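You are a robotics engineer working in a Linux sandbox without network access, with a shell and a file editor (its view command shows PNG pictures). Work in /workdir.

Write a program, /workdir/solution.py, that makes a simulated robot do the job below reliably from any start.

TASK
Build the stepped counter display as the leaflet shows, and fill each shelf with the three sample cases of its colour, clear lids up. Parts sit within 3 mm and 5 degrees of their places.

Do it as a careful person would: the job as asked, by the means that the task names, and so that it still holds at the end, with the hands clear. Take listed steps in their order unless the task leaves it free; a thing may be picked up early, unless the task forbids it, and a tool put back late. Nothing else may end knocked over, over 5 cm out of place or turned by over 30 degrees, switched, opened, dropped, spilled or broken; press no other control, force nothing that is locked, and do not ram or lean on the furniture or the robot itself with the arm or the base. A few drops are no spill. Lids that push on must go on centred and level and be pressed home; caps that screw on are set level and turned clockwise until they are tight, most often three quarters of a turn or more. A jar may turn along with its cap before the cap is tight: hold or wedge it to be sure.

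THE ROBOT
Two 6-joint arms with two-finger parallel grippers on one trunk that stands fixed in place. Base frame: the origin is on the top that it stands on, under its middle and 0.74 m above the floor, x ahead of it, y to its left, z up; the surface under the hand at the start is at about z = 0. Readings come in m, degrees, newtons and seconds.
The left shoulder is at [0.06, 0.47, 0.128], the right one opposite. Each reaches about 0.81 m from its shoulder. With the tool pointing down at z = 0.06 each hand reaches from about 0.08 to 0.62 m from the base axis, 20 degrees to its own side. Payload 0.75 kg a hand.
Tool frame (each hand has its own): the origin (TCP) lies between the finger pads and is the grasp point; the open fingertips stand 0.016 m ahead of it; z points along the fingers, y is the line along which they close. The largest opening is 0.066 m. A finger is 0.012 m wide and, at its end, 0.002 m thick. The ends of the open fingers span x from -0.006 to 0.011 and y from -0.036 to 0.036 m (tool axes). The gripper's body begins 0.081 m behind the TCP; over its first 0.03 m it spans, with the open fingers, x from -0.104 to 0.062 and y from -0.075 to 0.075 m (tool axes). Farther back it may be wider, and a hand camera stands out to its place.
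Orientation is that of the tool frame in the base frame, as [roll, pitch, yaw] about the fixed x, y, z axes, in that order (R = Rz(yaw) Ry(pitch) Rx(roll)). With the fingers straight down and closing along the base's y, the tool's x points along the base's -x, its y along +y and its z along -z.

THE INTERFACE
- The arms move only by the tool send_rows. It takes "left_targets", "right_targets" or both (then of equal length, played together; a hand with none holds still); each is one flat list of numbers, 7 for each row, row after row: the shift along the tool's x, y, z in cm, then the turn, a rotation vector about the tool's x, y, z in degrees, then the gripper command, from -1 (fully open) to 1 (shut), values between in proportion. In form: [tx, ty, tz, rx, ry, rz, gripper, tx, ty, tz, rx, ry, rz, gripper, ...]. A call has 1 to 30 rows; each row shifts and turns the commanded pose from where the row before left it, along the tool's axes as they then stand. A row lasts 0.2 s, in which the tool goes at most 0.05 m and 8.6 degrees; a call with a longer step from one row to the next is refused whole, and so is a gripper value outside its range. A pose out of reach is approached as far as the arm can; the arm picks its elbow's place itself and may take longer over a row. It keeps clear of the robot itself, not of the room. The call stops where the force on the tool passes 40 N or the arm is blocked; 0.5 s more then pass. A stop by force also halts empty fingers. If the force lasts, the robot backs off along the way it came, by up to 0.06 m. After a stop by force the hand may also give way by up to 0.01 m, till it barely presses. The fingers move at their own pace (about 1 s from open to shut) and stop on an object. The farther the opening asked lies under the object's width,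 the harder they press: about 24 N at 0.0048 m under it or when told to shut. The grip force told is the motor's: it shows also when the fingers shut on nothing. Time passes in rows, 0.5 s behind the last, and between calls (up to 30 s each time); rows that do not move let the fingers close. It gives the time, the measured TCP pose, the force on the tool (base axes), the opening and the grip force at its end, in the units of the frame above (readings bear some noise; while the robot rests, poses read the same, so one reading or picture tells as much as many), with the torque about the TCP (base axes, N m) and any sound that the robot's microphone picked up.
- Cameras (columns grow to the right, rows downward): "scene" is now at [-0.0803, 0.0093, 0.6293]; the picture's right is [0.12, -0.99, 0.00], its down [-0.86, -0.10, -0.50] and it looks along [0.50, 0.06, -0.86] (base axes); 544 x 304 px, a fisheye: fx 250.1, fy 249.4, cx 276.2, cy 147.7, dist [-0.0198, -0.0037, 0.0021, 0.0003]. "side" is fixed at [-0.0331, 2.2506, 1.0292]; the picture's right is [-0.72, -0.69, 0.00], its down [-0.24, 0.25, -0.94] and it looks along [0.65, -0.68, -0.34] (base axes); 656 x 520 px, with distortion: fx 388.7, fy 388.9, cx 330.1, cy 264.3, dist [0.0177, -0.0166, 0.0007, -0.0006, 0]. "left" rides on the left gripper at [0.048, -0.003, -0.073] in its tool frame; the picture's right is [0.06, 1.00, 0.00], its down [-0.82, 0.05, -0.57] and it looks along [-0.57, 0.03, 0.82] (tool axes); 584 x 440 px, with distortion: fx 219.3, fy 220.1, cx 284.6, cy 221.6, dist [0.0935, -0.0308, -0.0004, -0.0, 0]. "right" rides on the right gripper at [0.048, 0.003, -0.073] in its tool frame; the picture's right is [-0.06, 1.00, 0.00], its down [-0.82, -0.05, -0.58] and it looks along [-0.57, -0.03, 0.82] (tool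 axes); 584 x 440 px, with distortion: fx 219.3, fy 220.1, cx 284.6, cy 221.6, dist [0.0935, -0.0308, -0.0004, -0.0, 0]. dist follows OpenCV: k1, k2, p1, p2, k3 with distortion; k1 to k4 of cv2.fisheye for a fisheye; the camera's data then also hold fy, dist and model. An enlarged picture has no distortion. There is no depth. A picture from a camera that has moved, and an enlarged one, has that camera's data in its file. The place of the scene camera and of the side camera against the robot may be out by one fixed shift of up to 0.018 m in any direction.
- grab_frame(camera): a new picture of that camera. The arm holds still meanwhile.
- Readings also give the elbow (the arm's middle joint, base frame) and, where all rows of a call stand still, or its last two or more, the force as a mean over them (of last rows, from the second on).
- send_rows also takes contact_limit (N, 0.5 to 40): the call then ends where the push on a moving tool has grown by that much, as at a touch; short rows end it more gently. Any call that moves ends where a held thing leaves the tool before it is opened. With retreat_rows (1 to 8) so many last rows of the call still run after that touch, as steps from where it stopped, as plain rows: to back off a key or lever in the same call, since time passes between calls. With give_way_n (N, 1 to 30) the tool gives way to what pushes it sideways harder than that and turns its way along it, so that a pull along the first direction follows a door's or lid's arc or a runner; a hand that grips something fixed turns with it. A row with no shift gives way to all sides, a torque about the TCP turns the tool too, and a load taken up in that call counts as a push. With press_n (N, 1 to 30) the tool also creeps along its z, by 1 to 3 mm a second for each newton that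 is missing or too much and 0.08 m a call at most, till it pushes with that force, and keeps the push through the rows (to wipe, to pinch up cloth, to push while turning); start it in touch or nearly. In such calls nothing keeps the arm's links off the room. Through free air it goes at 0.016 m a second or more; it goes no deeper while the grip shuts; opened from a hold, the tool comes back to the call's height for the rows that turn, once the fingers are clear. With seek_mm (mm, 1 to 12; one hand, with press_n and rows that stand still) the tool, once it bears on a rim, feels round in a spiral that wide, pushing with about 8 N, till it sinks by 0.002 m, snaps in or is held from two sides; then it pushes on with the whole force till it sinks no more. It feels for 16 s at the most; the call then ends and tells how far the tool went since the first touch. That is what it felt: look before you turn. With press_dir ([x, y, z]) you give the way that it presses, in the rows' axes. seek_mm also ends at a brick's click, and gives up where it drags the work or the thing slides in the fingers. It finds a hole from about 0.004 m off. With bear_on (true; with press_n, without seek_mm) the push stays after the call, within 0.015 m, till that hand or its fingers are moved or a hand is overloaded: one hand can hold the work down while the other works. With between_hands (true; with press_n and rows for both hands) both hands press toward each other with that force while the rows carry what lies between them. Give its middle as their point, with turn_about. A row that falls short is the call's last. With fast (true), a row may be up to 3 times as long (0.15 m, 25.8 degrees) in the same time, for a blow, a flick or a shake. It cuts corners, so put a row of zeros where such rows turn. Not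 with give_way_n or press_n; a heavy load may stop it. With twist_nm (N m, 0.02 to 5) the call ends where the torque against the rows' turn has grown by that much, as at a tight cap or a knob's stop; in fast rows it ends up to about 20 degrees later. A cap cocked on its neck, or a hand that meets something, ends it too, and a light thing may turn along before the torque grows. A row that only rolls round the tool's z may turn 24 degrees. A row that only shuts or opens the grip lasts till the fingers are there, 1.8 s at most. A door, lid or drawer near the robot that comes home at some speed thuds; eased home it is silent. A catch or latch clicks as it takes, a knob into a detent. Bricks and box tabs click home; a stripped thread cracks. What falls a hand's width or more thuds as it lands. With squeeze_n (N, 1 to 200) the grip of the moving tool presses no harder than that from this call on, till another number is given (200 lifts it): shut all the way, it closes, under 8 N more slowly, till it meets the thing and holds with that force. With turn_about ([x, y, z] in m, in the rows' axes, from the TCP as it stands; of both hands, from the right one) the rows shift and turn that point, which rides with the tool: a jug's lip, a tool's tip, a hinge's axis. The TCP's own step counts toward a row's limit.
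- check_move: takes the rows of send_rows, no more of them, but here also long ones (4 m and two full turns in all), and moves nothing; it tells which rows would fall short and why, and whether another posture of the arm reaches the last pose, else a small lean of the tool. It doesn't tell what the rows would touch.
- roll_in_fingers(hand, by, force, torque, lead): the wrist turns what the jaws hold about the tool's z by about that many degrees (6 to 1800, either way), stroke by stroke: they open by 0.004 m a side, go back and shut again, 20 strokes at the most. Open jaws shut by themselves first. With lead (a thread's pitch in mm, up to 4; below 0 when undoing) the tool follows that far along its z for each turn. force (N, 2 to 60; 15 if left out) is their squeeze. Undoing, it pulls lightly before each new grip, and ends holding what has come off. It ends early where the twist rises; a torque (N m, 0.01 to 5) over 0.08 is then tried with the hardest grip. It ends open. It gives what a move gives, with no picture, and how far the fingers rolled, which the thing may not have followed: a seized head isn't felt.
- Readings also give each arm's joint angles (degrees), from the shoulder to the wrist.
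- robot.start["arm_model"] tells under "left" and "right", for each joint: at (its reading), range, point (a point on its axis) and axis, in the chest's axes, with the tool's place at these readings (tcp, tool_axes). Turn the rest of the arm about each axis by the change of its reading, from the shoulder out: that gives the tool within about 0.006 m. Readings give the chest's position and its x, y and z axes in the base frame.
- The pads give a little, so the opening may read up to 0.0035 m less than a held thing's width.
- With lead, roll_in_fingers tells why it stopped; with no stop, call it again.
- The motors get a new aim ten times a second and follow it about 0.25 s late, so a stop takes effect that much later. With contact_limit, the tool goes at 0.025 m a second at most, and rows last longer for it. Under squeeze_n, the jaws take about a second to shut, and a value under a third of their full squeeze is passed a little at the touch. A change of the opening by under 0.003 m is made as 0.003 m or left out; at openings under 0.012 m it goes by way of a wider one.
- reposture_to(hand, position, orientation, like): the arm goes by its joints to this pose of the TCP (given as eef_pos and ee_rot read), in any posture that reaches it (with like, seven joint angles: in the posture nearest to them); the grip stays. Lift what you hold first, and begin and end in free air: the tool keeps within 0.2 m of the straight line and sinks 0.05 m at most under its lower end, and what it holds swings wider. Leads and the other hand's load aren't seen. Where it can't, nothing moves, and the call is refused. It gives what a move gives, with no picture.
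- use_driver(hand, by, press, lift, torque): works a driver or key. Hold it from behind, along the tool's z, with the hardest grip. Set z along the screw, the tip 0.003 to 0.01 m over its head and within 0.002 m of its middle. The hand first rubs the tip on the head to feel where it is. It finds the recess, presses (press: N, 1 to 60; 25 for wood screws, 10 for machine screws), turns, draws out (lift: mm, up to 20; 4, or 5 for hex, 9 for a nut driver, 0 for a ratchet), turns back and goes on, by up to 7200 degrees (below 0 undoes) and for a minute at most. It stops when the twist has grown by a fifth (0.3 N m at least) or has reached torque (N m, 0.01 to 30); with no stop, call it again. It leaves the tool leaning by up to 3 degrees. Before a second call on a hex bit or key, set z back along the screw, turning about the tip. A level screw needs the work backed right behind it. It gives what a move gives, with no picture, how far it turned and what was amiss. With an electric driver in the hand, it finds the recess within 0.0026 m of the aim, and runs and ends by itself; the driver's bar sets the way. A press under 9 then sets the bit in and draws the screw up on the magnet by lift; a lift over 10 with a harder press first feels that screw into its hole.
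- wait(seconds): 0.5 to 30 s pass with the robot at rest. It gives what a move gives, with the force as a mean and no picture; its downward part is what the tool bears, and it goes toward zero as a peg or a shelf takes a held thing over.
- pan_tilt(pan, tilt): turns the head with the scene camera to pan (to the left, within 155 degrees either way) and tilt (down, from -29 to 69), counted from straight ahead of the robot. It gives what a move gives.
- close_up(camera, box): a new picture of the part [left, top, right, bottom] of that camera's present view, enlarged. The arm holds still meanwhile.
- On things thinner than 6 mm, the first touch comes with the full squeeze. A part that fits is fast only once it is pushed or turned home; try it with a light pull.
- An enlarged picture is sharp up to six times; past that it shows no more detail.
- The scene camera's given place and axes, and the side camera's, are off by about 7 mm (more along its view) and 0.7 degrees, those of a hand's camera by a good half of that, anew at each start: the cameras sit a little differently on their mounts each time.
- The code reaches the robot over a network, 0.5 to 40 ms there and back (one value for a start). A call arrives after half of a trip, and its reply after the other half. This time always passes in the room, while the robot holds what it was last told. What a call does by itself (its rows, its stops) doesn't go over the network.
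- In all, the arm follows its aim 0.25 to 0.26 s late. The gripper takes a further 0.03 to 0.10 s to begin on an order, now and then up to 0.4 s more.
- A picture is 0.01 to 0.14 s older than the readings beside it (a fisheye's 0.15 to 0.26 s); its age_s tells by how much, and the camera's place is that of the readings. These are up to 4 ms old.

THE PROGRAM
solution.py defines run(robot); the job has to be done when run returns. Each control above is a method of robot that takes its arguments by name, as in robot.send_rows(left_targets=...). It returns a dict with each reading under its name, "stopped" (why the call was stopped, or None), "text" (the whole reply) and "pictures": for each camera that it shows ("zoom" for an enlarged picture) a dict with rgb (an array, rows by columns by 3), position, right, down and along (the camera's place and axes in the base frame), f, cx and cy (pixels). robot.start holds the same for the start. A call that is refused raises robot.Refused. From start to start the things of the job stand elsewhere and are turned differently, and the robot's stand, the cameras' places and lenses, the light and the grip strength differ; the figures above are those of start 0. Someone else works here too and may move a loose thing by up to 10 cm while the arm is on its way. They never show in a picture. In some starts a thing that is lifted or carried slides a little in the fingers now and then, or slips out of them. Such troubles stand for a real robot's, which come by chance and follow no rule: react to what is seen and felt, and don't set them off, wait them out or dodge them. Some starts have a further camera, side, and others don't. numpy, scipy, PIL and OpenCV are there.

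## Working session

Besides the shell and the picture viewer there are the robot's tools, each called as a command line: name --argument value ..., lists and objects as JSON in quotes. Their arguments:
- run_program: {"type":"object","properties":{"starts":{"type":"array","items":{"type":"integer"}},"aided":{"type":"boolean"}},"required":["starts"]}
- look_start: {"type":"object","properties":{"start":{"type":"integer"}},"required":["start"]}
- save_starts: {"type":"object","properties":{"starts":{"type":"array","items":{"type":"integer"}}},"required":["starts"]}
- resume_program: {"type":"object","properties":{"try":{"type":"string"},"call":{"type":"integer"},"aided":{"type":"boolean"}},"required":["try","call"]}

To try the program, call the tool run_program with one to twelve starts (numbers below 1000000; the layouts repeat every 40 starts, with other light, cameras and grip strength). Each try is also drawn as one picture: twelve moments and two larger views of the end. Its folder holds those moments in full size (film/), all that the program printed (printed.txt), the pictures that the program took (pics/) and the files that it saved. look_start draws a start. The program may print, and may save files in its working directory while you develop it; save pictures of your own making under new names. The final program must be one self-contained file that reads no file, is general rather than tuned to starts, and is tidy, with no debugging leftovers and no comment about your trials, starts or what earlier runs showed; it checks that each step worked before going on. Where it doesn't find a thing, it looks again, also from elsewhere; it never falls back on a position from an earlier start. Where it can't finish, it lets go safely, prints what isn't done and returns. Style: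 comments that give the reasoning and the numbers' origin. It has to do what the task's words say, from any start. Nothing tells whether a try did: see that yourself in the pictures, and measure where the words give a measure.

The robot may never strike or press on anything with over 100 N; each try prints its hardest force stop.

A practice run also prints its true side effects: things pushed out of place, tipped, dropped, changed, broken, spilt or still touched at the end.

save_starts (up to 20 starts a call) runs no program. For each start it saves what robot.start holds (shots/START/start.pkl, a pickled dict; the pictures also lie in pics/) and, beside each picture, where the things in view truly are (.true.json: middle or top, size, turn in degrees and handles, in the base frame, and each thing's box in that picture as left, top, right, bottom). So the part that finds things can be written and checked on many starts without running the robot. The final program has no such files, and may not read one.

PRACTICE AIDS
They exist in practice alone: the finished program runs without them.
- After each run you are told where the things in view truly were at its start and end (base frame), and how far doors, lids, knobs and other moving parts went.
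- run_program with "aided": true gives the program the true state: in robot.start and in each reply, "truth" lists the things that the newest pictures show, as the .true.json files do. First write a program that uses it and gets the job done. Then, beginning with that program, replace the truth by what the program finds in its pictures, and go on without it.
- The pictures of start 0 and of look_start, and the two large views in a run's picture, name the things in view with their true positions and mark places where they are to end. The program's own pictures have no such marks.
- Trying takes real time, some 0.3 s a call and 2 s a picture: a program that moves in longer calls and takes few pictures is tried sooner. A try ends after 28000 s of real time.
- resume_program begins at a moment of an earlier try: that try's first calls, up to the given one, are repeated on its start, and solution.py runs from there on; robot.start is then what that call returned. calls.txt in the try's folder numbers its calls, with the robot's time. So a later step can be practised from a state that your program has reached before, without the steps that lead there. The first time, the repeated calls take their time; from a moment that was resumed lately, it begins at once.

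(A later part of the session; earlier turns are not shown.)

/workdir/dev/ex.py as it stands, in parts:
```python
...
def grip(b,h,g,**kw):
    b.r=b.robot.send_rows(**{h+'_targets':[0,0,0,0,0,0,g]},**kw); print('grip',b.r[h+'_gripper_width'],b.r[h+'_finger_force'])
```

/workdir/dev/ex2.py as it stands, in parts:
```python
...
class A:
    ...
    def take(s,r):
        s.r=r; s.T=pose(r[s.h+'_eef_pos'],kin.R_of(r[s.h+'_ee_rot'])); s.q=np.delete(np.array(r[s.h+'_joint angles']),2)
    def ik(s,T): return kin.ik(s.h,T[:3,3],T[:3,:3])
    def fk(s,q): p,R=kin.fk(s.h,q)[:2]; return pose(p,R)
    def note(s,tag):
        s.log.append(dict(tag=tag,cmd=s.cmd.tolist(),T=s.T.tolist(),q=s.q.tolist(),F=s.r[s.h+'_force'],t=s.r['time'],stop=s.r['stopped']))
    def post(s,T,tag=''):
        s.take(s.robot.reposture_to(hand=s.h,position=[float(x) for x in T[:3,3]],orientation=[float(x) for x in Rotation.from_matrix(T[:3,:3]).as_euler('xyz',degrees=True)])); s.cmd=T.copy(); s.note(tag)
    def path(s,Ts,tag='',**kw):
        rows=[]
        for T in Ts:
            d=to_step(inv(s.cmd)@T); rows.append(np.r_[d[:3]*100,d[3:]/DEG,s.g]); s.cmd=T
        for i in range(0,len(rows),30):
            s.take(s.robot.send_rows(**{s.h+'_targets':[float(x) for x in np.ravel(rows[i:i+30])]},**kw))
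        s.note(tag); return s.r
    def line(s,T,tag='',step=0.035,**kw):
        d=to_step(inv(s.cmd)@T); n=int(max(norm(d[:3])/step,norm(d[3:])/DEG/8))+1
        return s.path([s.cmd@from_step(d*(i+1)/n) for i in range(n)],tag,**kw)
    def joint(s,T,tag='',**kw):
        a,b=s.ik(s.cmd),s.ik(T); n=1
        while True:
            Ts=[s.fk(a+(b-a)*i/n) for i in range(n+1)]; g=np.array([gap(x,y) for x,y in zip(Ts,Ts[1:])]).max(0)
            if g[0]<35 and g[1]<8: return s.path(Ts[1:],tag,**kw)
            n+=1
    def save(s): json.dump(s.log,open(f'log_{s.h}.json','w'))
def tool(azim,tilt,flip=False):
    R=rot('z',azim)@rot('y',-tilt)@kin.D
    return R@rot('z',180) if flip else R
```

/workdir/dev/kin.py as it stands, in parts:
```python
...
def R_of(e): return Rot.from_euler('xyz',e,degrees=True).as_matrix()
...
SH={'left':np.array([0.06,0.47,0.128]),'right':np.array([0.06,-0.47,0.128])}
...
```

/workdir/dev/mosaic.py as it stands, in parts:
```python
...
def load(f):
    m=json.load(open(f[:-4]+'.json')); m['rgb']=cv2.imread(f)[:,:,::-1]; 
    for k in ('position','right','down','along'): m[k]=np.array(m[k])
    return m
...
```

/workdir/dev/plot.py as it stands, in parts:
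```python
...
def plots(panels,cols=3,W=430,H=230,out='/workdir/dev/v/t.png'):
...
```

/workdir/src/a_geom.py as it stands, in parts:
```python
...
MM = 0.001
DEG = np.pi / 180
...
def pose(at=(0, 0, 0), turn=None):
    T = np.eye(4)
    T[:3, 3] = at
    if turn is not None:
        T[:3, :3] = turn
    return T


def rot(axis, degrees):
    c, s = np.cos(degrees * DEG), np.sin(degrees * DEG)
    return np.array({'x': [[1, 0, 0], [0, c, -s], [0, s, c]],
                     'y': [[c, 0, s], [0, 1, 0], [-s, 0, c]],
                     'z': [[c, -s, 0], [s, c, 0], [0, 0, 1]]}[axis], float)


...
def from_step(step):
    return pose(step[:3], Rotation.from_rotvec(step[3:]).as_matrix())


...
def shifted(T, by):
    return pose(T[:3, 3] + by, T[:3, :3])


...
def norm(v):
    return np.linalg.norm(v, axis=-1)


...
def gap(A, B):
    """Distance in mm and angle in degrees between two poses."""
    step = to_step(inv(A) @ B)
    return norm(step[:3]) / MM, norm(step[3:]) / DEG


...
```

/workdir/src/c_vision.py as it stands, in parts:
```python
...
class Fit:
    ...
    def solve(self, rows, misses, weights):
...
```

View /workdir/dev/v/t.png

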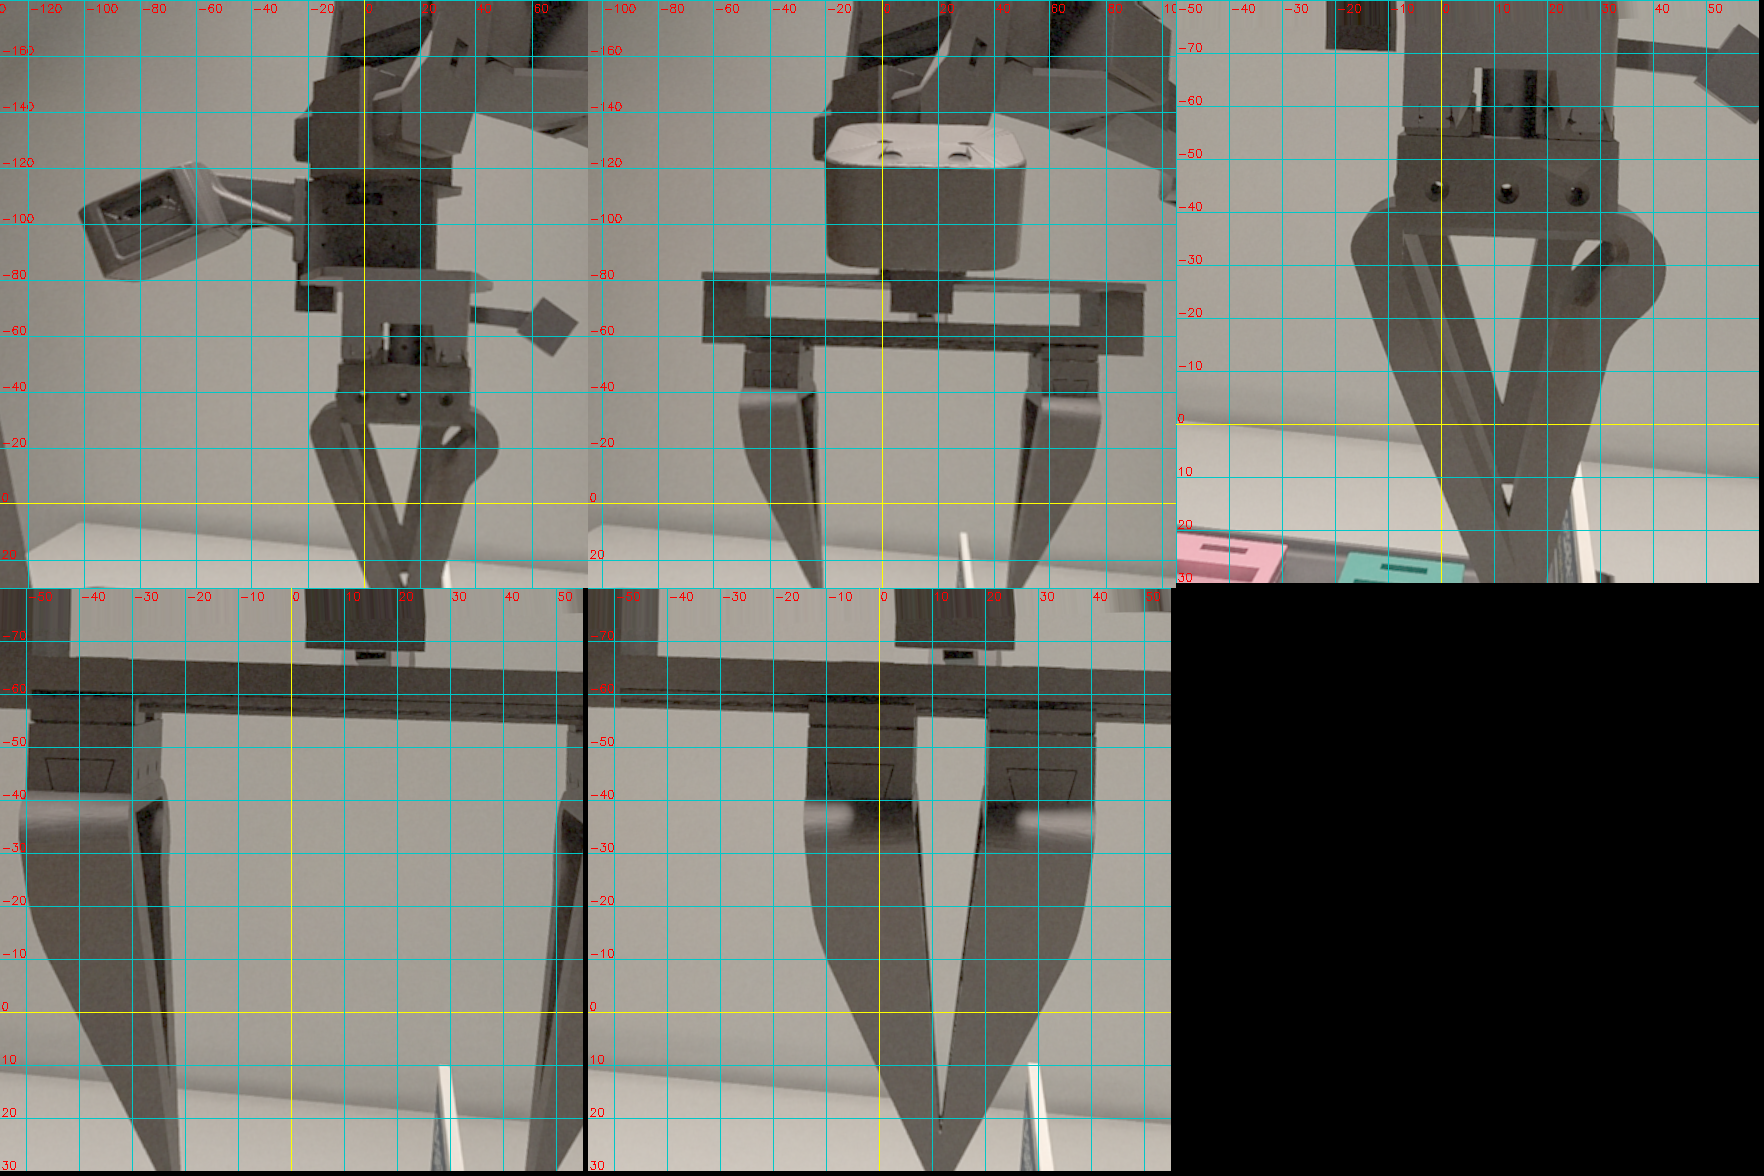

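```bash
cd /workdir
cat >> dev/ex2.py <<'E'
def jpath(s,qs,tag=''):
    Ts=[]; q0=s.ik(s.cmd)
    for q in qs:
        g=gap(s.fk(q0),s.fk(q)); n=int(max(g[0]/35,g[1]/7))+1
        Ts+=[s.fk(q0+(q-q0)*(i+1)/n) for i in range(n)]; q0=q
    s.path(Ts,tag); s.log[-1]['M']=s.r[s.h+'_ft_torque']
def servo(s,T,relax,hold):
    q=s.ik(s.T); want=s.ik(T); d=want-q; up=d>0; go=np.abs(d)>0.03
    lag=np.where(go,np.where(up,s.lag[0],s.lag[1]),s.lag.mean(0))
    jpath(s,[want-lag]*hold+([want-s.lag.mean(0)] if relax else []),'servo')
    miss=s.ik(s.T)-want
    s.lag[0]+=0.7*miss*(go&up); s.lag[1]+=0.7*miss*(go&~up)
    s.log[-1].update(want=T.tolist(),lag=s.lag.tolist(),d=d.tolist(),miss=miss.tolist())
E
cat > solution.py <<'E'
import sys; sys.path.insert(0,'/workdir/dev')
from ex2 import *
def run(robot):
    L,R=A(robot,'left'),A(robot,'right')
    R.post(pose((0.36,-0.35,0.27),tool(0,0)),'post')
    L.post(pose((0.36,0.4,0.27),tool(0,0)),'post')
    rng=np.random.default_rng(0)
    for a,k in ((L,1),(R,-1)):
        for x,y,z,az,t in [(0.36,0.40,0.2,0,0),(0.45,0.38,0.15,-10,30),(0.55,0.33,0.17,0,10),(0.62,0.25,0.19,10,25),(0.55,0.03,0.16,-42,28)]:
            a.joint(pose((x,k*y,z),tool(k*az,t)),'j'); q=a.ik(a.cmd); d=np.array([1,2,-3,1.5,1.5,1.5])
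            jpath(a,[q+d]*2,'pre')
            e=[]
            for sg in (-1,1):
                jpath(a,[q+sg*d*0.6,q+sg*d*0.8]+[q+sg*d]*3,f'b{sg}'); e.append(a.ik(a.T)-a.ik(a.cmd))
        a.lag=np.array([np.min(e,0),np.max(e,0)]); T0=a.T.copy()
        for relax,hold in ((0,1),(1,3),(0,3)):
            for i in range(4):
                T=T0@from_step(np.r_[rng.uniform(-3,3,3)*MM,rng.uniform(-1,1,3)*DEG])
                for it in range(4): servo(a,T,relax,hold)
        a.joint(pose((0.36,k*0.4,0.25),tool(0,0)),'j'); a.save()
E
cd dev; python3 -c "
from ex2 import *
for x,y,z,az,t in [(0.36,0.40,0.2,0,0),(0.45,0.38,0.15,-10,30),(0.55,0.33,0.17,0,10),(0.62,0.25,0.19,10,25),(0.55,0.03,0.16,-42,28)]: print(kin.ik('left',np.array((x,y,z)),tool(az,t)).round(0))"
```

```text
[ 13.  -9. 106.  -0.  84.  13.]
[ 14.  -7. 119.  -3.  39.   6.]
[17. 24. 68. -3. 78. 17.]
[ 26.  39.  42. -15.  79.  36.]
[42. 52. 24.  0. 76. -0.]
```

run_program --starts '[9,8]'

```text
start 9: the program crashed; ended at 64 s after 54 calls; force stops 0; side effects: none; picture: runs/016_start9/film.png
truly, at the start (base frame, m): display plinth middle [0.502, -0.047, 0.011], turned 108.0 degrees; stepped cheek middle [0.532, 0.149, 0.055], turned 90.0 degrees; stepped cheek middle [0.532, 0.197, 0.055], turned 90.0 degrees; display shelf middle [0.54, -0.365, 0.009], turned 97.0 degrees; sample case middle [0.533, 0.307, 0.013], turned 83.0 degrees; sample case middle [0.423, 0.299, 0.013], turned 99.0 degrees; sample case middle [0.558, 0.247, 0.013], turned -155.0 degrees; display shelf middle [0.467, -0.375, 0.009], turned 97.0 degrees; sample case middle [0.608, 0.367, 0.013], turned 93.0 degrees; sample case middle [0.417, 0.242, 0.013], turned 168.0 degrees; sample case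 middle [0.496, 0.255, 0.013], turned -81.0 degrees; display shelf middle [0.614, -0.356, 0.009], turned 97.0 degrees; sample case middle [0.362, 0.332, 0.009], turned -81.0 degrees; sample case middle [0.557, 0.369, 0.013], turned 87.0 degrees; sample case middle [0.608, 0.307, 0.013], turned 88.0 degrees; header sign middle [0.406, -0.383, 0.042], turned 97.0 degrees
truly, at the end (base frame, m): display plinth middle [0.502, -0.047, 0.011], turned 108.0 degrees; stepped cheek middle [0.532, 0.149, 0.055], turned 90.0 degrees; stepped cheek middle [0.532, 0.197, 0.055], turned 90.0 degrees; display shelf middle [0.54, -0.365, 0.009], turned 97.0 degrees; sample case middle [0.533, 0.307, 0.013], turned 83.0 degrees; sample case middle [0.423, 0.299, 0.013], turned 99.0 degrees; sample case middle [0.558, 0.247, 0.013], turned -155.0 degrees; display shelf middle [0.467, -0.375, 0.009], turned 97.0 degrees; sample case middle [0.608, 0.367, 0.013], turned 93.0 degrees; sample case middle [0.417, 0.242, 0.013], turned 168.0 degrees; sample case middle [0.496, 0.255, 0.013], turned -81.0 degrees; display shelf middle [0.614, -0.356, 0.009], turned 97.0 degrees; sample case middle [0.362, 0.332, 0.009], turned -81.0 degrees; sample case middle [0.557, 0.369, 0.013], turned 87.0 degrees; sample case middle [0.608, 0.307, 0.013], turned 88.0 degrees; header sign middle [0.406, -0.383, 0.042], turned 97.0 degrees
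Traceback (most recent call last):
  File "solution.py", line 19, in run
    for it in range(4): servo(a,T,relax,hold)
                        ~~~~~^^^^^^^^^^^^^^^^
  File "/workdir/dev/ex2.py", line 41, in servo
    q=s.ik(s.T); want=s.ik(T); d=want-q; up=d>0; go=np.abs(d)>0.03
                                 ~~~~^~
TypeError: unsupported operand type(s) for -: 'NoneType' and 'float'

start 8: the program crashed; ended at 64 s after 54 calls; force stops 0; side effects: none; picture: runs/016_start8/film.png
truly, at the start (base frame, m): display plinth middle [0.604, 0.009, 0.011], turned -74.0 degrees; stepped cheek middle [0.53, 0.187, 0.055], turned 90.0 degrees; stepped cheek middle [0.53, 0.235, 0.055], turned 90.0 degrees; display shelf middle [0.534, -0.279, 0.009], turned 98.0 degrees; sample case middle [0.36, 0.414, 0.009], turned 157.0 degrees; sample case middle [0.605, 0.285, 0.013], turned 83.0 degrees; sample case middle [0.455, 0.405, 0.013], turned 83.0 degrees; display shelf middle [0.46, -0.29, 0.009], turned 98.0 degrees; sample case middle [0.527, 0.388, 0.013], turned -152.0 degrees; sample case middle [0.455, 0.285, 0.013], turned 93.0 degrees; sample case middle [0.53, 0.285, 0.013], turned 98.0 degrees; display shelf middle [0.607, -0.268, 0.009], turned 98.0 degrees; sample case middle [0.455, 0.345, 0.013], turned 98.0 degrees; sample case middle [0.365, 0.324, 0.009], turned 39.0 degrees; sample case middle [0.605, 0.345, 0.013], turned 88.0 degrees; header sign middle [0.399, -0.299, 0.042], turned 98.0 degrees
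truly, at the end (base frame, m): display plinth middle [0.604, 0.009, 0.011], turned -74.0 degrees; stepped cheek middle [0.53, 0.187, 0.055], turned 90.0 degrees; stepped cheek middle [0.53, 0.235, 0.055], turned 90.0 degrees; display shelf middle [0.534, -0.279, 0.009], turned 98.0 degrees; sample case middle [0.36, 0.414, 0.009], turned 157.0 degrees; sample case middle [0.605, 0.285, 0.013], turned 83.0 degrees; sample case middle [0.455, 0.405, 0.013], turned 83.0 degrees; display shelf middle [0.46, -0.29, 0.009], turned 98.0 degrees; sample case middle [0.527, 0.388, 0.013], turned -152.0 degrees; sample case middle [0.455, 0.285, 0.013], turned 93.0 degrees; sample case middle [0.53, 0.285, 0.013], turned 98.0 degrees; display shelf middle [0.607, -0.268, 0.009], turned 98.0 degrees; sample case middle [0.455, 0.345, 0.013], turned 98.0 degrees; sample case middle [0.365, 0.324, 0.009], turned 39.0 degrees; sample case middle [0.605, 0.345, 0.013], turned 88.0 degrees; header sign middle [0.399, -0.299, 0.042], turned 98.0 degrees
Traceback (most recent call last):
  File "solution.py", line 19, in run
    for it in range(4): servo(a,T,relax,hold)
                        ~~~~~^^^^^^^^^^^^^^^^
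  File "/workdir/dev/ex2.py", line 41, in servo
    q=s.ik(s.T); want=s.ik(T); d=want-q; up=d>0; go=np.abs(d)>0.03
                                 ~~~~^~
TypeError: unsupported operand type(s) for -: 'NoneType' and 'float'
```

```bash
cd /workdir/dev; cat > t4.py <<'E'
from ex2 import *
import glob
np.set_printoptions(precision=2,suppress=True,linewidth=190)
for f in sorted(glob.glob('../runs/016_*/log_*.json')):
    h='left' if 'left' in f else 'right'; log=json.load(open(f)); print(f)
    Q=lambda T:kin.ik(h,np.array(T)[:3,3],np.array(T)[:3,:3])
    b=[l for l in log if l['tag'][0]=='b']
    for x,y in zip(b[::2],b[1::2]):
        e=[Q(l['T'])-Q(l['cmd']) for l in (x,y)]; q=Q(x['T']); p,R,el,w=kin.fk(h,q); r=lambda v:norm((v-kin.SH[h])[:2])
        print(f' el {r(el):.2f} w {r(w):.2f} p {r(p):.2f}','mid',(e[0]+e[1])/2,'half',np.abs(e[0]-e[1])/2)
    # stiffness
    def tau(l):
        q=Q(l['T']); T=pose(*kin.fk(h,q)[:2]); J=[]
        for j in range(6):
            dq=np.eye(6)[j]*1e-3; U=pose(*kin.fk(h,q+dq)[:2]); J.append(np.r_[U[:3,3]-T[:3,3],Rotation.from_matrix(U[:3,:3]@T[:3,:3].T).as_rotvec()]/1e-3/DEG)
        return np.array(J)@np.r_[l['F'],l['M']]
    print(' kp Nm/deg',np.median([(tau(x)-tau(y))/(Q(x['T'])-Q(x['cmd'])-Q(y['T'])+Q(y['cmd'])) for x,y in zip(b[::2],b[1::2])],0))
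    s=[l for l in log if l['tag']=='servo']; err=np.array([(np.array(l['T'])-l['want'])[:3,3]*1000 for l in s]).reshape(3,4,4,3)
    for m in range(3): print(' mode',m,'rms xy',np.sqrt((err[m,:,:,:2]**2).sum(-1).mean(0)),'z',np.sqrt((err[m,:,:,2]**2).mean(0)))
E
python3 t4.py
```

```text
(no output)
```

```bash
cd /workdir; sed -i 's/(0.55,0.03,0.16,-42,28)/(0.51,0.03,0.14,-42,25)/' solution.py; cat > dev/mock.py <<'E'
import sys,os; sys.path.insert(0,'/workdir/dev'); sys.path.insert(0,'/workdir')
from ex2 import *
class Mock:
    def __init__(s): s.T={'left':pose((0.3,0.19,0.28),kin.D),'right':pose((0.35,-0.1,0.23),kin.D)}; s.n=0; s.start=s.rep()
    def rep(s):
        s.n+=1; r=dict(time=s.n,stopped=None,text='')
        for h,T in s.T.items():
            q=kin.ik(h,T[:3,3],T[:3,:3]); assert q is not None,(h,T)
            r.update({h+'_eef_pos':list(T[:3,3]),h+'_ee_rot':list(Rotation.from_matrix(T[:3,:3]).as_euler('xyz',degrees=True)),h+'_joint angles':list(np.insert(q,2,0)),h+'_force':[0,0,0],h+'_ft_torque':[0,0,0],h+'_gripper_width':0.066})
        return r
    def reposture_to(s,hand,position,orientation): s.T[hand]=pose(position,kin.R_of(orientation)); return s.rep()
    def send_rows(s,**k):
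        for h in s.T:
            for r in np.reshape(k.get(h+'_targets',[]),(-1,7)):
                assert norm(r[:3])<5 and norm(r[3:6])<8.6,r
                s.T[h]=s.T[h]@from_step(np.r_[r[:3]/100,r[3:6]*DEG])
        return s.rep()
    def __getattr__(s,n): return lambda **k:s.rep()
os.chdir('/tmp'); import solution; m=Mock(); solution.run(m); print('ok',m.n)
E
python3 dev/mock.py
```

```text
ok 141
```

run_program --starts '[9,8]'

```text
start 9: the program ran to its end; ended at 167 s after 140 calls; force stops 0; side effects: none; picture: runs/017_start9/film.png
truly, at the start (base frame, m): display plinth middle [0.502, -0.047, 0.011], turned 108.0 degrees; stepped cheek middle [0.532, 0.149, 0.055], turned 90.0 degrees; stepped cheek middle [0.532, 0.197, 0.055], turned 90.0 degrees; display shelf middle [0.54, -0.365, 0.009], turned 97.0 degrees; sample case middle [0.533, 0.307, 0.013], turned 83.0 degrees; sample case middle [0.423, 0.299, 0.013], turned 99.0 degrees; sample case middle [0.558, 0.247, 0.013], turned -155.0 degrees; display shelf middle [0.467, -0.375, 0.009], turned 97.0 degrees; sample case middle [0.608, 0.367, 0.013], turned 93.0 degrees; sample case middle [0.417, 0.242, 0.013], turned 168.0 degrees; sample case middle [0.496, 0.255, 0.013], turned -81.0 degrees; display shelf middle [0.614, -0.356, 0.009], turned 97.0 degrees; sample case middle [0.362, 0.332, 0.009], turned -81.0 degrees; sample case middle [0.557, 0.369, 0.013], turned 87.0 degrees; sample case middle [0.608, 0.307, 0.013], turned 88.0 degrees; header sign middle [0.406, -0.383, 0.042], turned 97.0 degrees
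truly, at the end (base frame, m): display plinth middle [0.502, -0.047, 0.011], turned 108.0 degrees; stepped cheek middle [0.532, 0.149, 0.055], turned 90.0 degrees; stepped cheek middle [0.532, 0.197, 0.055], turned 90.0 degrees; display shelf middle [0.54, -0.365, 0.009], turned 97.0 degrees; sample case middle [0.533, 0.307, 0.013], turned 83.0 degrees; sample case middle [0.423, 0.299, 0.013], turned 99.0 degrees; sample case middle [0.558, 0.247, 0.013], turned -155.0 degrees; display shelf middle [0.467, -0.375, 0.009], turned 97.0 degrees; sample case middle [0.608, 0.367, 0.013], turned 93.0 degrees; sample case middle [0.417, 0.242, 0.013], turned 168.0 degrees; sample case middle [0.496, 0.255, 0.013], turned -81.0 degrees; display shelf middle [0.614, -0.356, 0.009], turned 97.0 degrees; sample case middle [0.362, 0.332, 0.009], turned -81.0 degrees; sample case middle [0.557, 0.369, 0.013], turned 87.0 degrees; sample case middle [0.608, 0.307, 0.013], turned 88.0 degrees; header sign middle [0.406, -0.383, 0.042], turned 97.0 degrees

start 8: the program ran to its end; ended at 168 s after 140 calls; force stops 0; side effects: none; picture: runs/017_start8/film.png
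truly, at the start (base frame, m): display plinth middle [0.604, 0.009, 0.011], turned -74.0 degrees; stepped cheek middle [0.53, 0.187, 0.055], turned 90.0 degrees; stepped cheek middle [0.53, 0.235, 0.055], turned 90.0 degrees; display shelf middle [0.534, -0.279, 0.009], turned 98.0 degrees; sample case middle [0.36, 0.414, 0.009], turned 157.0 degrees; sample case middle [0.605, 0.285, 0.013], turned 83.0 degrees; sample case middle [0.455, 0.405, 0.013], turned 83.0 degrees; display shelf middle [0.46, -0.29, 0.009], turned 98.0 degrees; sample case middle [0.527, 0.388, 0.013], turned -152.0 degrees; sample case middle [0.455, 0.285, 0.013], turned 93.0 degrees; sample case middle [0.53, 0.285, 0.013], turned 98.0 degrees; display shelf middle [0.607, -0.268, 0.009], turned 98.0 degrees; sample case middle [0.455, 0.345, 0.013], turned 98.0 degrees; sample case middle [0.365, 0.324, 0.009], turned 39.0 degrees; sample case middle [0.605, 0.345, 0.013], turned 88.0 degrees; header sign middle [0.399, -0.299, 0.042], turned 98.0 degrees
truly, at the end (base frame, m): display plinth middle [0.604, 0.009, 0.011], turned -74.0 degrees; stepped cheek middle [0.53, 0.187, 0.055], turned 90.0 degrees; stepped cheek middle [0.53, 0.235, 0.055], turned 90.0 degrees; display shelf middle [0.534, -0.279, 0.009], turned 98.0 degrees; sample case middle [0.36, 0.414, 0.009], turned 157.0 degrees; sample case middle [0.605, 0.285, 0.013], turned 83.0 degrees; sample case middle [0.455, 0.405, 0.013], turned 83.0 degrees; display shelf middle [0.46, -0.29, 0.009], turned 98.0 degrees; sample case middle [0.527, 0.388, 0.013], turned -152.0 degrees; sample case middle [0.455, 0.285, 0.013], turned 93.0 degrees; sample case middle [0.53, 0.285, 0.013], turned 98.0 degrees; display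 shelf middle [0.607, -0.268, 0.009], turned 98.0 degrees; sample case middle [0.455, 0.345, 0.013], turned 98.0 degrees; sample case middle [0.365, 0.324, 0.009], turned 39.0 degrees; sample case middle [0.605, 0.345, 0.013], turned 88.0 degrees; header sign middle [0.399, -0.299, 0.042], turned 98.0 degrees
```

```bash
cd /workdir/dev; sed -i 's/016_/017_/' t4.py; python3 t4.py
```

```text
../runs/017_start8/log_left.json
 el 0.01 w 0.30 p 0.30 mid [0.09 0.56 0.5  0.02 0.08 0.12] half [0.03 0.59 0.44 0.11 0.1  0.12]
 el 0.02 w 0.29 p 0.39 mid [-0.02  0.74  0.34 -0.1   0.23  0.12] half [0.2  0.63 0.44 0.25 0.13 0.06]
 el 0.18 w 0.47 p 0.50 mid [ 0.05  0.94  0.85  0.12 -0.14 -0.1 ] half [0.19 0.85 0.43 0.16 0.11 0.11]
 el 0.24 w 0.53 p 0.60 mid [ 0.08  1.49 -0.05  0.17  0.36 -0.07] half [0.09 0.88 0.32 0.23 0.06 0.15]
 el 0.25 w 0.55 p 0.62 mid [ 0.01  1.33  0.5   0.07  0.22 -0.19] half [0.05 0.99 0.41 0.33 0.17 0.05]
 kp Nm/deg [  1.05  -0.54   6.3    0.53 -20.31   0.25]
 mode 0 rms xy [0.87 0.89 1.06 0.99] z [1.02 1.09 1.48 0.78]
 mode 1 rms xy [0.97 1.31 0.69 0.91] z [2.15 2.27 1.64 1.59]
 mode 2 rms xy [1.07 0.78 0.71 0.89] z [1.8  1.49 2.68 2.8 ]
../runs/017_start8/log_right.json
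 el 0.01 w 0.30 p 0.30 mid [ 0.02  0.68  0.4  -0.09  0.05 -0.04] half [0.07 0.4  0.34 0.33 0.19 0.11]
 el 0.02 w 0.29 p 0.39 mid [ 0.12  0.69  0.33 -0.04  0.28  0.11] half [0.1  0.38 0.35 0.27 0.3  0.05]
 el 0.18 w 0.48 p 0.50 mid [ 0.01  1.08  0.47 -0.07  0.06 -0.03] half [0.22 0.98 0.82 0.23 0.46 0.2 ]
 el 0.24 w 0.53 p 0.60 mid [-0.    1.44  0.29  0.16  0.2   0.14] half [0.01 0.89 0.49 0.33 0.27 0.03]
 el 0.25 w 0.55 p 0.62 mid [-0.    1.32  0.51  0.05  0.12 -0.14] half [0.   0.99 0.57 0.17 0.24 0.21]
 kp Nm/deg [ 2.81 -0.75  6.82  0.62 -6.15 -0.03]
 mode 0 rms xy [1.68 1.01 0.86 1.32] z [1.34 2.82 2.97 3.18]
 mode 1 rms xy [1.36 1.39 1.26 0.81] z [0.71 4.13 4.7  2.06]
 mode 2 rms xy [1.18 0.57 1.19 0.77] z [0.54 0.24 1.91 0.89]
../runs/017_start9/log_left.json
 el 0.01 w 0.30 p 0.30 mid [ 0.07  0.65  0.39 -0.06 -0.03  0.16] half [0.02 0.52 0.43 0.28 0.17 0.02]
 el 0.02 w 0.29 p 0.39 mid [ 0.07  0.57  0.62 -0.1   0.07  0.21] half [0.14 0.58 0.45 0.22 0.14 0.03]
 el 0.18 w 0.47 p 0.50 mid [ 0.03  1.02  0.62  0.19 -0.12 -0.14] half [0.08 0.78 0.4  0.18 0.14 0.01]
 el 0.24 w 0.53 p 0.60 mid [ 0.04  1.57  0.1   0.21  0.28 -0.15] half [0.14 0.75 0.1  0.2  0.08 0.13]
 el 0.25 w 0.55 p 0.62 mid [-0.02  1.19  0.73 -0.29 -0.01  0.02] half [0.05 1.02 0.47 0.25 0.15 0.  ]
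 kp Nm/deg [ 0.17 -0.72  7.98  0.4  -8.27  2.49]
 mode 0 rms xy [1.8  1.27 0.7  0.9 ] z [4.25 3.33 2.6  1.74]
 mode 1 rms xy [1.24 1.05 1.01 0.84] z [1.22 0.76 1.96 1.77]
 mode 2 rms xy [0.74 1.07 0.59 0.62] z [1.81 2.38 2.41 1.93]
../runs/017_start9/log_right.json
 el 0.01 w 0.30 p 0.30 mid [ 0.05  0.64  0.36 -0.15  0.08  0.05] half [0.05 0.54 0.54 0.29 0.31 0.04]
 el 0.02 w 0.29 p 0.39 mid [0.06 0.74 0.33 0.06 0.28 0.02] half [0.06 0.49 0.45 0.48 0.22 0.21]
 el 0.18 w 0.47 p 0.50 mid [ 0.06  0.98  0.69  0.1  -0.07 -0.04] half [0.09 0.71 0.32 0.03 0.01 0.08]
 el 0.24 w 0.54 p 0.60 mid [ 0.06  1.59  0.04  0.16  0.36 -0.  ] half [0.08 0.91 0.55 0.17 0.37 0.15]
 el 0.25 w 0.55 p 0.62 mid [ 0.05  1.42  0.37 -0.05  0.2  -0.01] half [0.1  0.93 0.4  0.12 0.18 0.  ]
 kp Nm/deg [  3.31  -0.72   6.76   0.21 -10.     0.06]
 mode 0 rms xy [1.54 1.13 0.89 0.86] z [2.75 1.94 1.65 3.04]
 mode 1 rms xy [0.88 1.   0.83 0.67] z [3.25 3.01 1.08 1.1 ]
 mode 2 rms xy [0.62 0.71 0.84 1.07] z [2.04 1.31 3.01 1.21]
```

```bash
cd /workdir/dev; cat > t8.py <<'E'
from ex2 import *
import glob
from plot import plots
np.set_printoptions(precision=2,suppress=True,linewidth=190)
h='right'; log=json.load(open('../runs/017_start8/log_right.json'))
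Q=lambda T:kin.ik(h,np.array(T)[:3,3],np.array(T)[:3,:3])
s=[l for l in log if l['tag']=='servo']
w=np.array([Q(l['want']) for l in s]); m=np.array([Q(l['T']) for l in s]); c=np.array([Q(l['cmd']) for l in s]); r=np.array([l['q'] for l in s])
plots([(f'q{j} want/read/cmd',[w[:,j]-w[0,j],m[:,j]-w[0,j],c[:,j]-w[0,j]]) for j in range(6)],W=600,H=330)
E
python3 t8.py
```

```text
(no output)
```

View /workdir/dev/v/t.png

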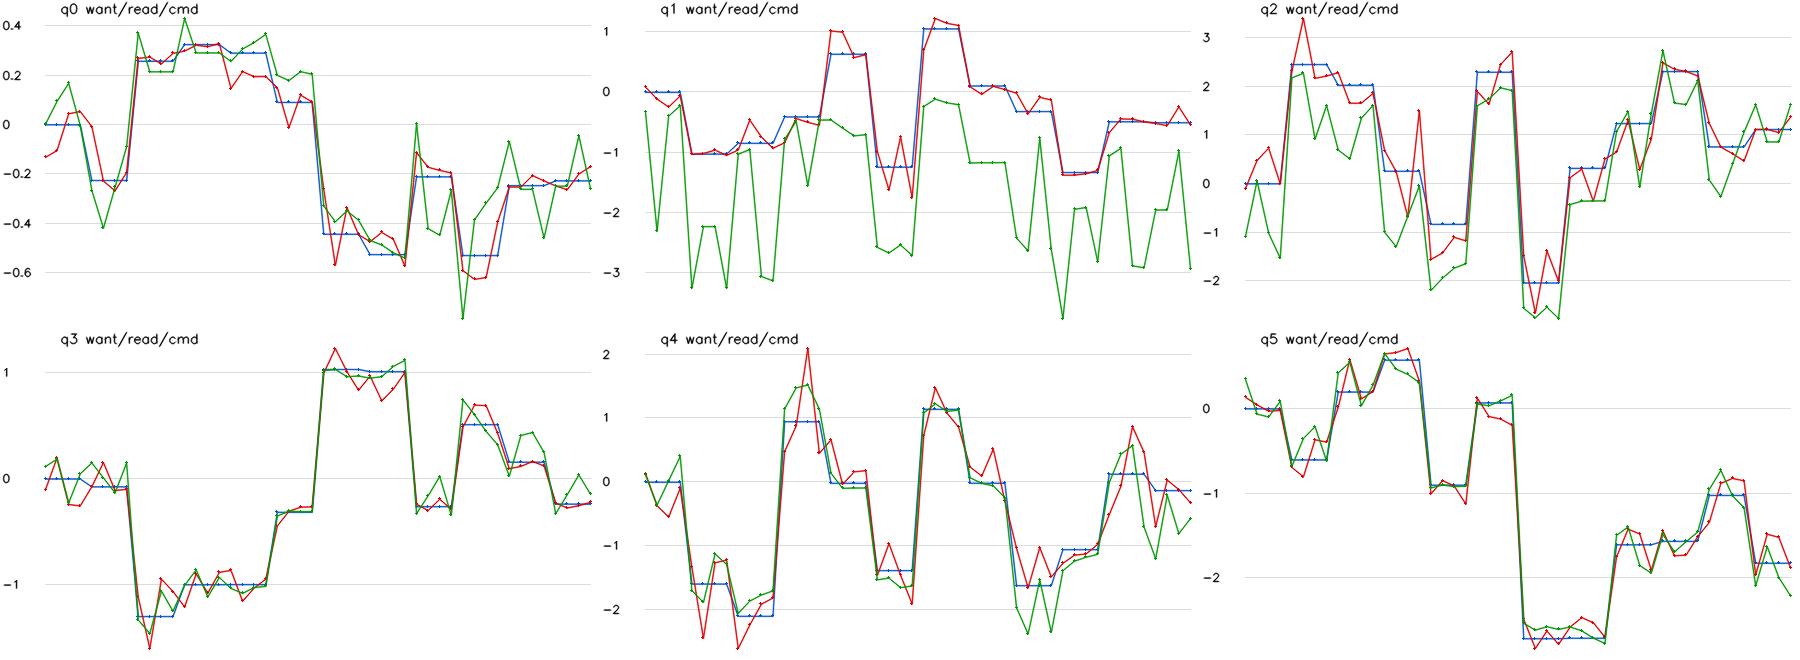

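```bash
cd /workdir
cat > solution.py <<'E'
import sys; sys.path.insert(0,'/workdir/dev')
from ex2 import *
def run(robot):
    L=A(robot,'left')
    L.post(pose((0.36,0.4,0.27),tool(0,0)),'post')
    L.joint(pose((0.49,0.03,0.14),tool(-42,25)),'j'); T=L.cmd; B=shifted(T,[0.004,0.006,0.012])
    for i in range(6): L.line(B,'B'); L.line(T,'a')
    for i in range(6): L.line(B,'B',step=0.002); L.line(T,'b',step=0.002)
    L.take(robot.wait(seconds=5)); L.note('wait')
    for i in range(14): L.line(shifted(L.cmd,[0.00005,0,0]),'c')
    for i in range(14): L.line(L.cmd@pose(turn=rot('z',0.03)),'d')
    for i in range(20): L.line(shifted(L.cmd,[0.0002,-0.0002,0]),'e')
    for i in range(20): L.line(shifted(L.cmd,[0,0,-0.0005]),'f')
    L.save()
E
python3 dev/mock.py
```

```text
ok 96
```

run_program --starts '[9]'

```text
start 9: the program ran to its end; ended at 94 s after 95 calls; force stops 0; side effects: none; picture: runs/018_start9/film.png
truly, at the start (base frame, m): display plinth middle [0.502, -0.047, 0.011], turned 108.0 degrees; stepped cheek middle [0.532, 0.149, 0.055], turned 90.0 degrees; stepped cheek middle [0.532, 0.197, 0.055], turned 90.0 degrees; display shelf middle [0.54, -0.365, 0.009], turned 97.0 degrees; sample case middle [0.533, 0.307, 0.013], turned 83.0 degrees; sample case middle [0.423, 0.299, 0.013], turned 99.0 degrees; sample case middle [0.558, 0.247, 0.013], turned -155.0 degrees; display shelf middle [0.467, -0.375, 0.009], turned 97.0 degrees; sample case middle [0.608, 0.367, 0.013], turned 93.0 degrees; sample case middle [0.417, 0.242, 0.013], turned 168.0 degrees; sample case middle [0.496, 0.255, 0.013], turned -81.0 degrees; display shelf middle [0.614, -0.356, 0.009], turned 97.0 degrees; sample case middle [0.362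, 0.332, 0.009], turned -81.0 degrees; sample case middle [0.557, 0.369, 0.013], turned 87.0 degrees; sample case middle [0.608, 0.307, 0.013], turned 88.0 degrees; header sign middle [0.406, -0.383, 0.042], turned 97.0 degrees
truly, at the end (base frame, m): display plinth middle [0.502, -0.047, 0.011], turned 108.0 degrees; stepped cheek middle [0.532, 0.149, 0.055], turned 90.0 degrees; stepped cheek middle [0.532, 0.197, 0.055], turned 90.0 degrees; display shelf middle [0.54, -0.365, 0.009], turned 97.0 degrees; sample case middle [0.533, 0.307, 0.013], turned 83.0 degrees; sample case middle [0.423, 0.299, 0.013], turned 99.0 degrees; sample case middle [0.558, 0.247, 0.013], turned -155.0 degrees; display shelf middle [0.467, -0.375, 0.009], turned 97.0 degrees; sample case middle [0.608, 0.367, 0.013], turned 93.0 degrees; sample case middle [0.417, 0.242, 0.013], turned 168.0 degrees; sample case middle [0.496, 0.255, 0.013], turned -81.0 degrees; display shelf middle [0.614, -0.356, 0.009], turned 97.0 degrees; sample case middle [0.362, 0.332, 0.009], turned -81.0 degrees; sample case middle [0.557, 0.369, 0.013], turned 87.0 degrees; sample case middle [0.608, 0.307, 0.013], turned 88.0 degrees; header sign middle [0.406, -0.383, 0.042], turned 97.0 degrees
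```

```bash
cd /workdir/dev; cat > t8.py <<'E'
from ex2 import *
from plot import plots
h='left'; s=json.load(open('../runs/018_start9/log_left.json'))[1:]
Q=lambda T:kin.ik(h,np.array(T)[:3,3],np.array(T)[:3,:3])
c=np.array([Q(l['cmd']) for l in s]); r=np.array([l['q'] for l in s]); Rz=rot('z',-45)
P=lambda k:np.array([np.array(l[k])[:3,3] for l in s])@Rz*1000
plots([(f'q{j}',[c[:,j]-c[0,j],r[:,j]-c[0,j]]) for j in range(6)]+[(['rad','tan','z'][j],[P('cmd')[:,j]-P('cmd')[0,j],P('T')[:,j]-P('cmd')[0,j]]) for j in range(3)],W=600,H=280)
E
python3 t8.py
```

```text
(no output)
```

View /workdir/dev/v/t.png

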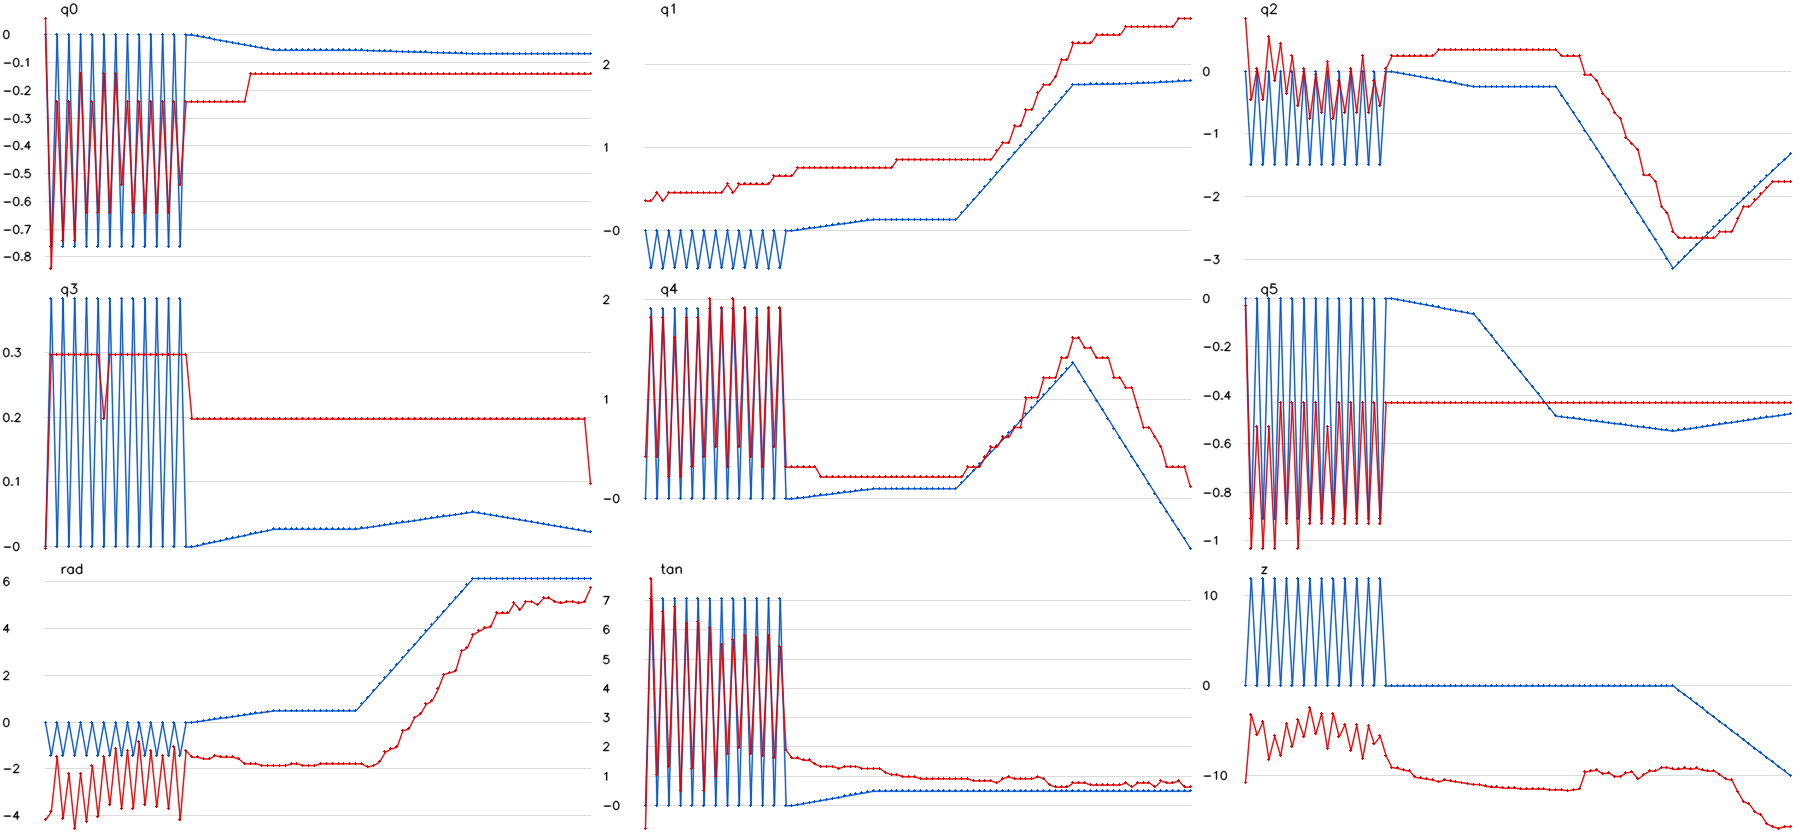

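```bash
cd /workdir; cat >> dev/ex2.py <<'E'
def jac(s,q):
    T=s.fk(q); J=[]
    for j in range(6):
        U=s.fk(q+np.eye(6)[j]*1e-3); J.append(np.r_[(U[:3,3]-T[:3,3])/MM,Rotation.from_matrix(U[:3,:3]@T[:3,:3].T).as_rotvec()/DEG]/1e-3)
    return np.array(J).T
def bands(s,q):
    el=kin.fk(s.h,q)[2]; r=norm((el-kin.SH[s.h])[:2])
    return np.array([0,0.62+3.1*r,0.35,0,0.25,0]),np.array([0.2,0.52+1.8*r,0.5,0.25,0.25,0.2])
def servo2(s,T,share=0.6,rate=0.3,gain=0.7,sh=3):
    q=s.ik(s.T); c=s.ik(s.cmd); J=jac(s,q); mid,half=bands(s,q)
    err=np.r_[(T[:3,3]-s.T[:3,3])/MM,Rotation.from_matrix(T[:3,:3]@s.T[:3,:3].T).as_rotvec()/DEG]
    W=np.array([1,1,0.6,0.8,0.8,1.5]); A_=J*W[:,None]
    d=np.linalg.solve(A_.T@A_+np.diag(np.array([0.3,sh,0.2,0.3,0.2,0.1])**2),A_.T@(W*err))
    size=np.abs(d)*norm(A_.T); go=size>0.2; sg=np.sign(d)
    stuck=go&(getattr(s,'sg',0)==sg)&(np.abs(q-getattr(s,'q0',q))<0.3*np.abs(getattr(s,'d0',d)))
    a=c+gain*d+stuck*sg*0.2*half; b=q+gain*d-mid+sg*share*half
    new=np.where(go,np.where(sg*a>sg*b,a,b),c)
    s.sg,s.q0,s.d0=sg*go,q,d
    n=int(np.abs(new-c).max()/rate)+1
    s.path([s.fk(c+(new-c)*(i+1)/n) for i in range(n)],'servo'); s.log[-1].update(want=T.tolist())
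E
cat > solution.py <<'E'
import sys; sys.path.insert(0,'/workdir/dev')
from ex2 import *
def run(robot):
    L=A(robot,'left')
    L.post(pose((0.36,0.4,0.27),tool(0,0)),'post')
    L.joint(pose((0.49,0.03,0.14),tool(-42,25)),'j'); T0=L.T
    for kw in (dict(),dict(sh=0.5),dict(share=0.9,gain=1,rate=0.2)):
        rng=np.random.default_rng(1)
        for i in range(5):
            T=T0@from_step(np.r_[rng.uniform(-3,3,3)*MM,rng.uniform(-1,1,3)*DEG])
            for it in range(8): servo2(L,T,**kw)
            for it in range(6): servo2(L,shifted(T,[0,0,-0.001*(it+1)]),**kw)
    L.save()
E
python3 dev/mock.py
```

```text
ok 213
```

run_program --starts '[9]'

```text
start 9: the program ran to its end; ended at 332 s after 212 calls; force stops 0; side effects: none; picture: runs/019_start9/film.png
truly, at the start (base frame, m): display plinth middle [0.502, -0.047, 0.011], turned 108.0 degrees; stepped cheek middle [0.532, 0.149, 0.055], turned 90.0 degrees; stepped cheek middle [0.532, 0.197, 0.055], turned 90.0 degrees; display shelf middle [0.54, -0.365, 0.009], turned 97.0 degrees; sample case middle [0.533, 0.307, 0.013], turned 83.0 degrees; sample case middle [0.423, 0.299, 0.013], turned 99.0 degrees; sample case middle [0.558, 0.247, 0.013], turned -155.0 degrees; display shelf middle [0.467, -0.375, 0.009], turned 97.0 degrees; sample case middle [0.608, 0.367, 0.013], turned 93.0 degrees; sample case middle [0.417, 0.242, 0.013], turned 168.0 degrees; sample case middle [0.496, 0.255, 0.013], turned -81.0 degrees; display shelf middle [0.614, -0.356, 0.009], turned 97.0 degrees; sample case middle [0.362, 0.332, 0.009], turned -81.0 degrees; sample case middle [0.557, 0.369, 0.013], turned 87.0 degrees; sample case middle [0.608, 0.307, 0.013], turned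 88.0 degrees; header sign middle [0.406, -0.383, 0.042], turned 97.0 degrees
truly, at the end (base frame, m): display plinth middle [0.502, -0.047, 0.011], turned 108.0 degrees; stepped cheek middle [0.532, 0.149, 0.055], turned 90.0 degrees; stepped cheek middle [0.532, 0.197, 0.055], turned 90.0 degrees; display shelf middle [0.54, -0.365, 0.009], turned 97.0 degrees; sample case middle [0.533, 0.307, 0.013], turned 83.0 degrees; sample case middle [0.423, 0.299, 0.013], turned 99.0 degrees; sample case middle [0.558, 0.247, 0.013], turned -155.0 degrees; display shelf middle [0.467, -0.375, 0.009], turned 97.0 degrees; sample case middle [0.608, 0.367, 0.013], turned 93.0 degrees; sample case middle [0.417, 0.242, 0.013], turned 168.0 degrees; sample case middle [0.496, 0.255, 0.013], turned -81.0 degrees; display shelf middle [0.614, -0.356, 0.009], turned 97.0 degrees; sample case middle [0.362, 0.332, 0.009], turned -81.0 degrees; sample case middle [0.557, 0.369, 0.013], turned 87.0 degrees; sample case middle [0.608, 0.307, 0.013], turned 88.0 degrees; header sign middle [0.406, -0.383, 0.042], turned 97.0 degrees
```

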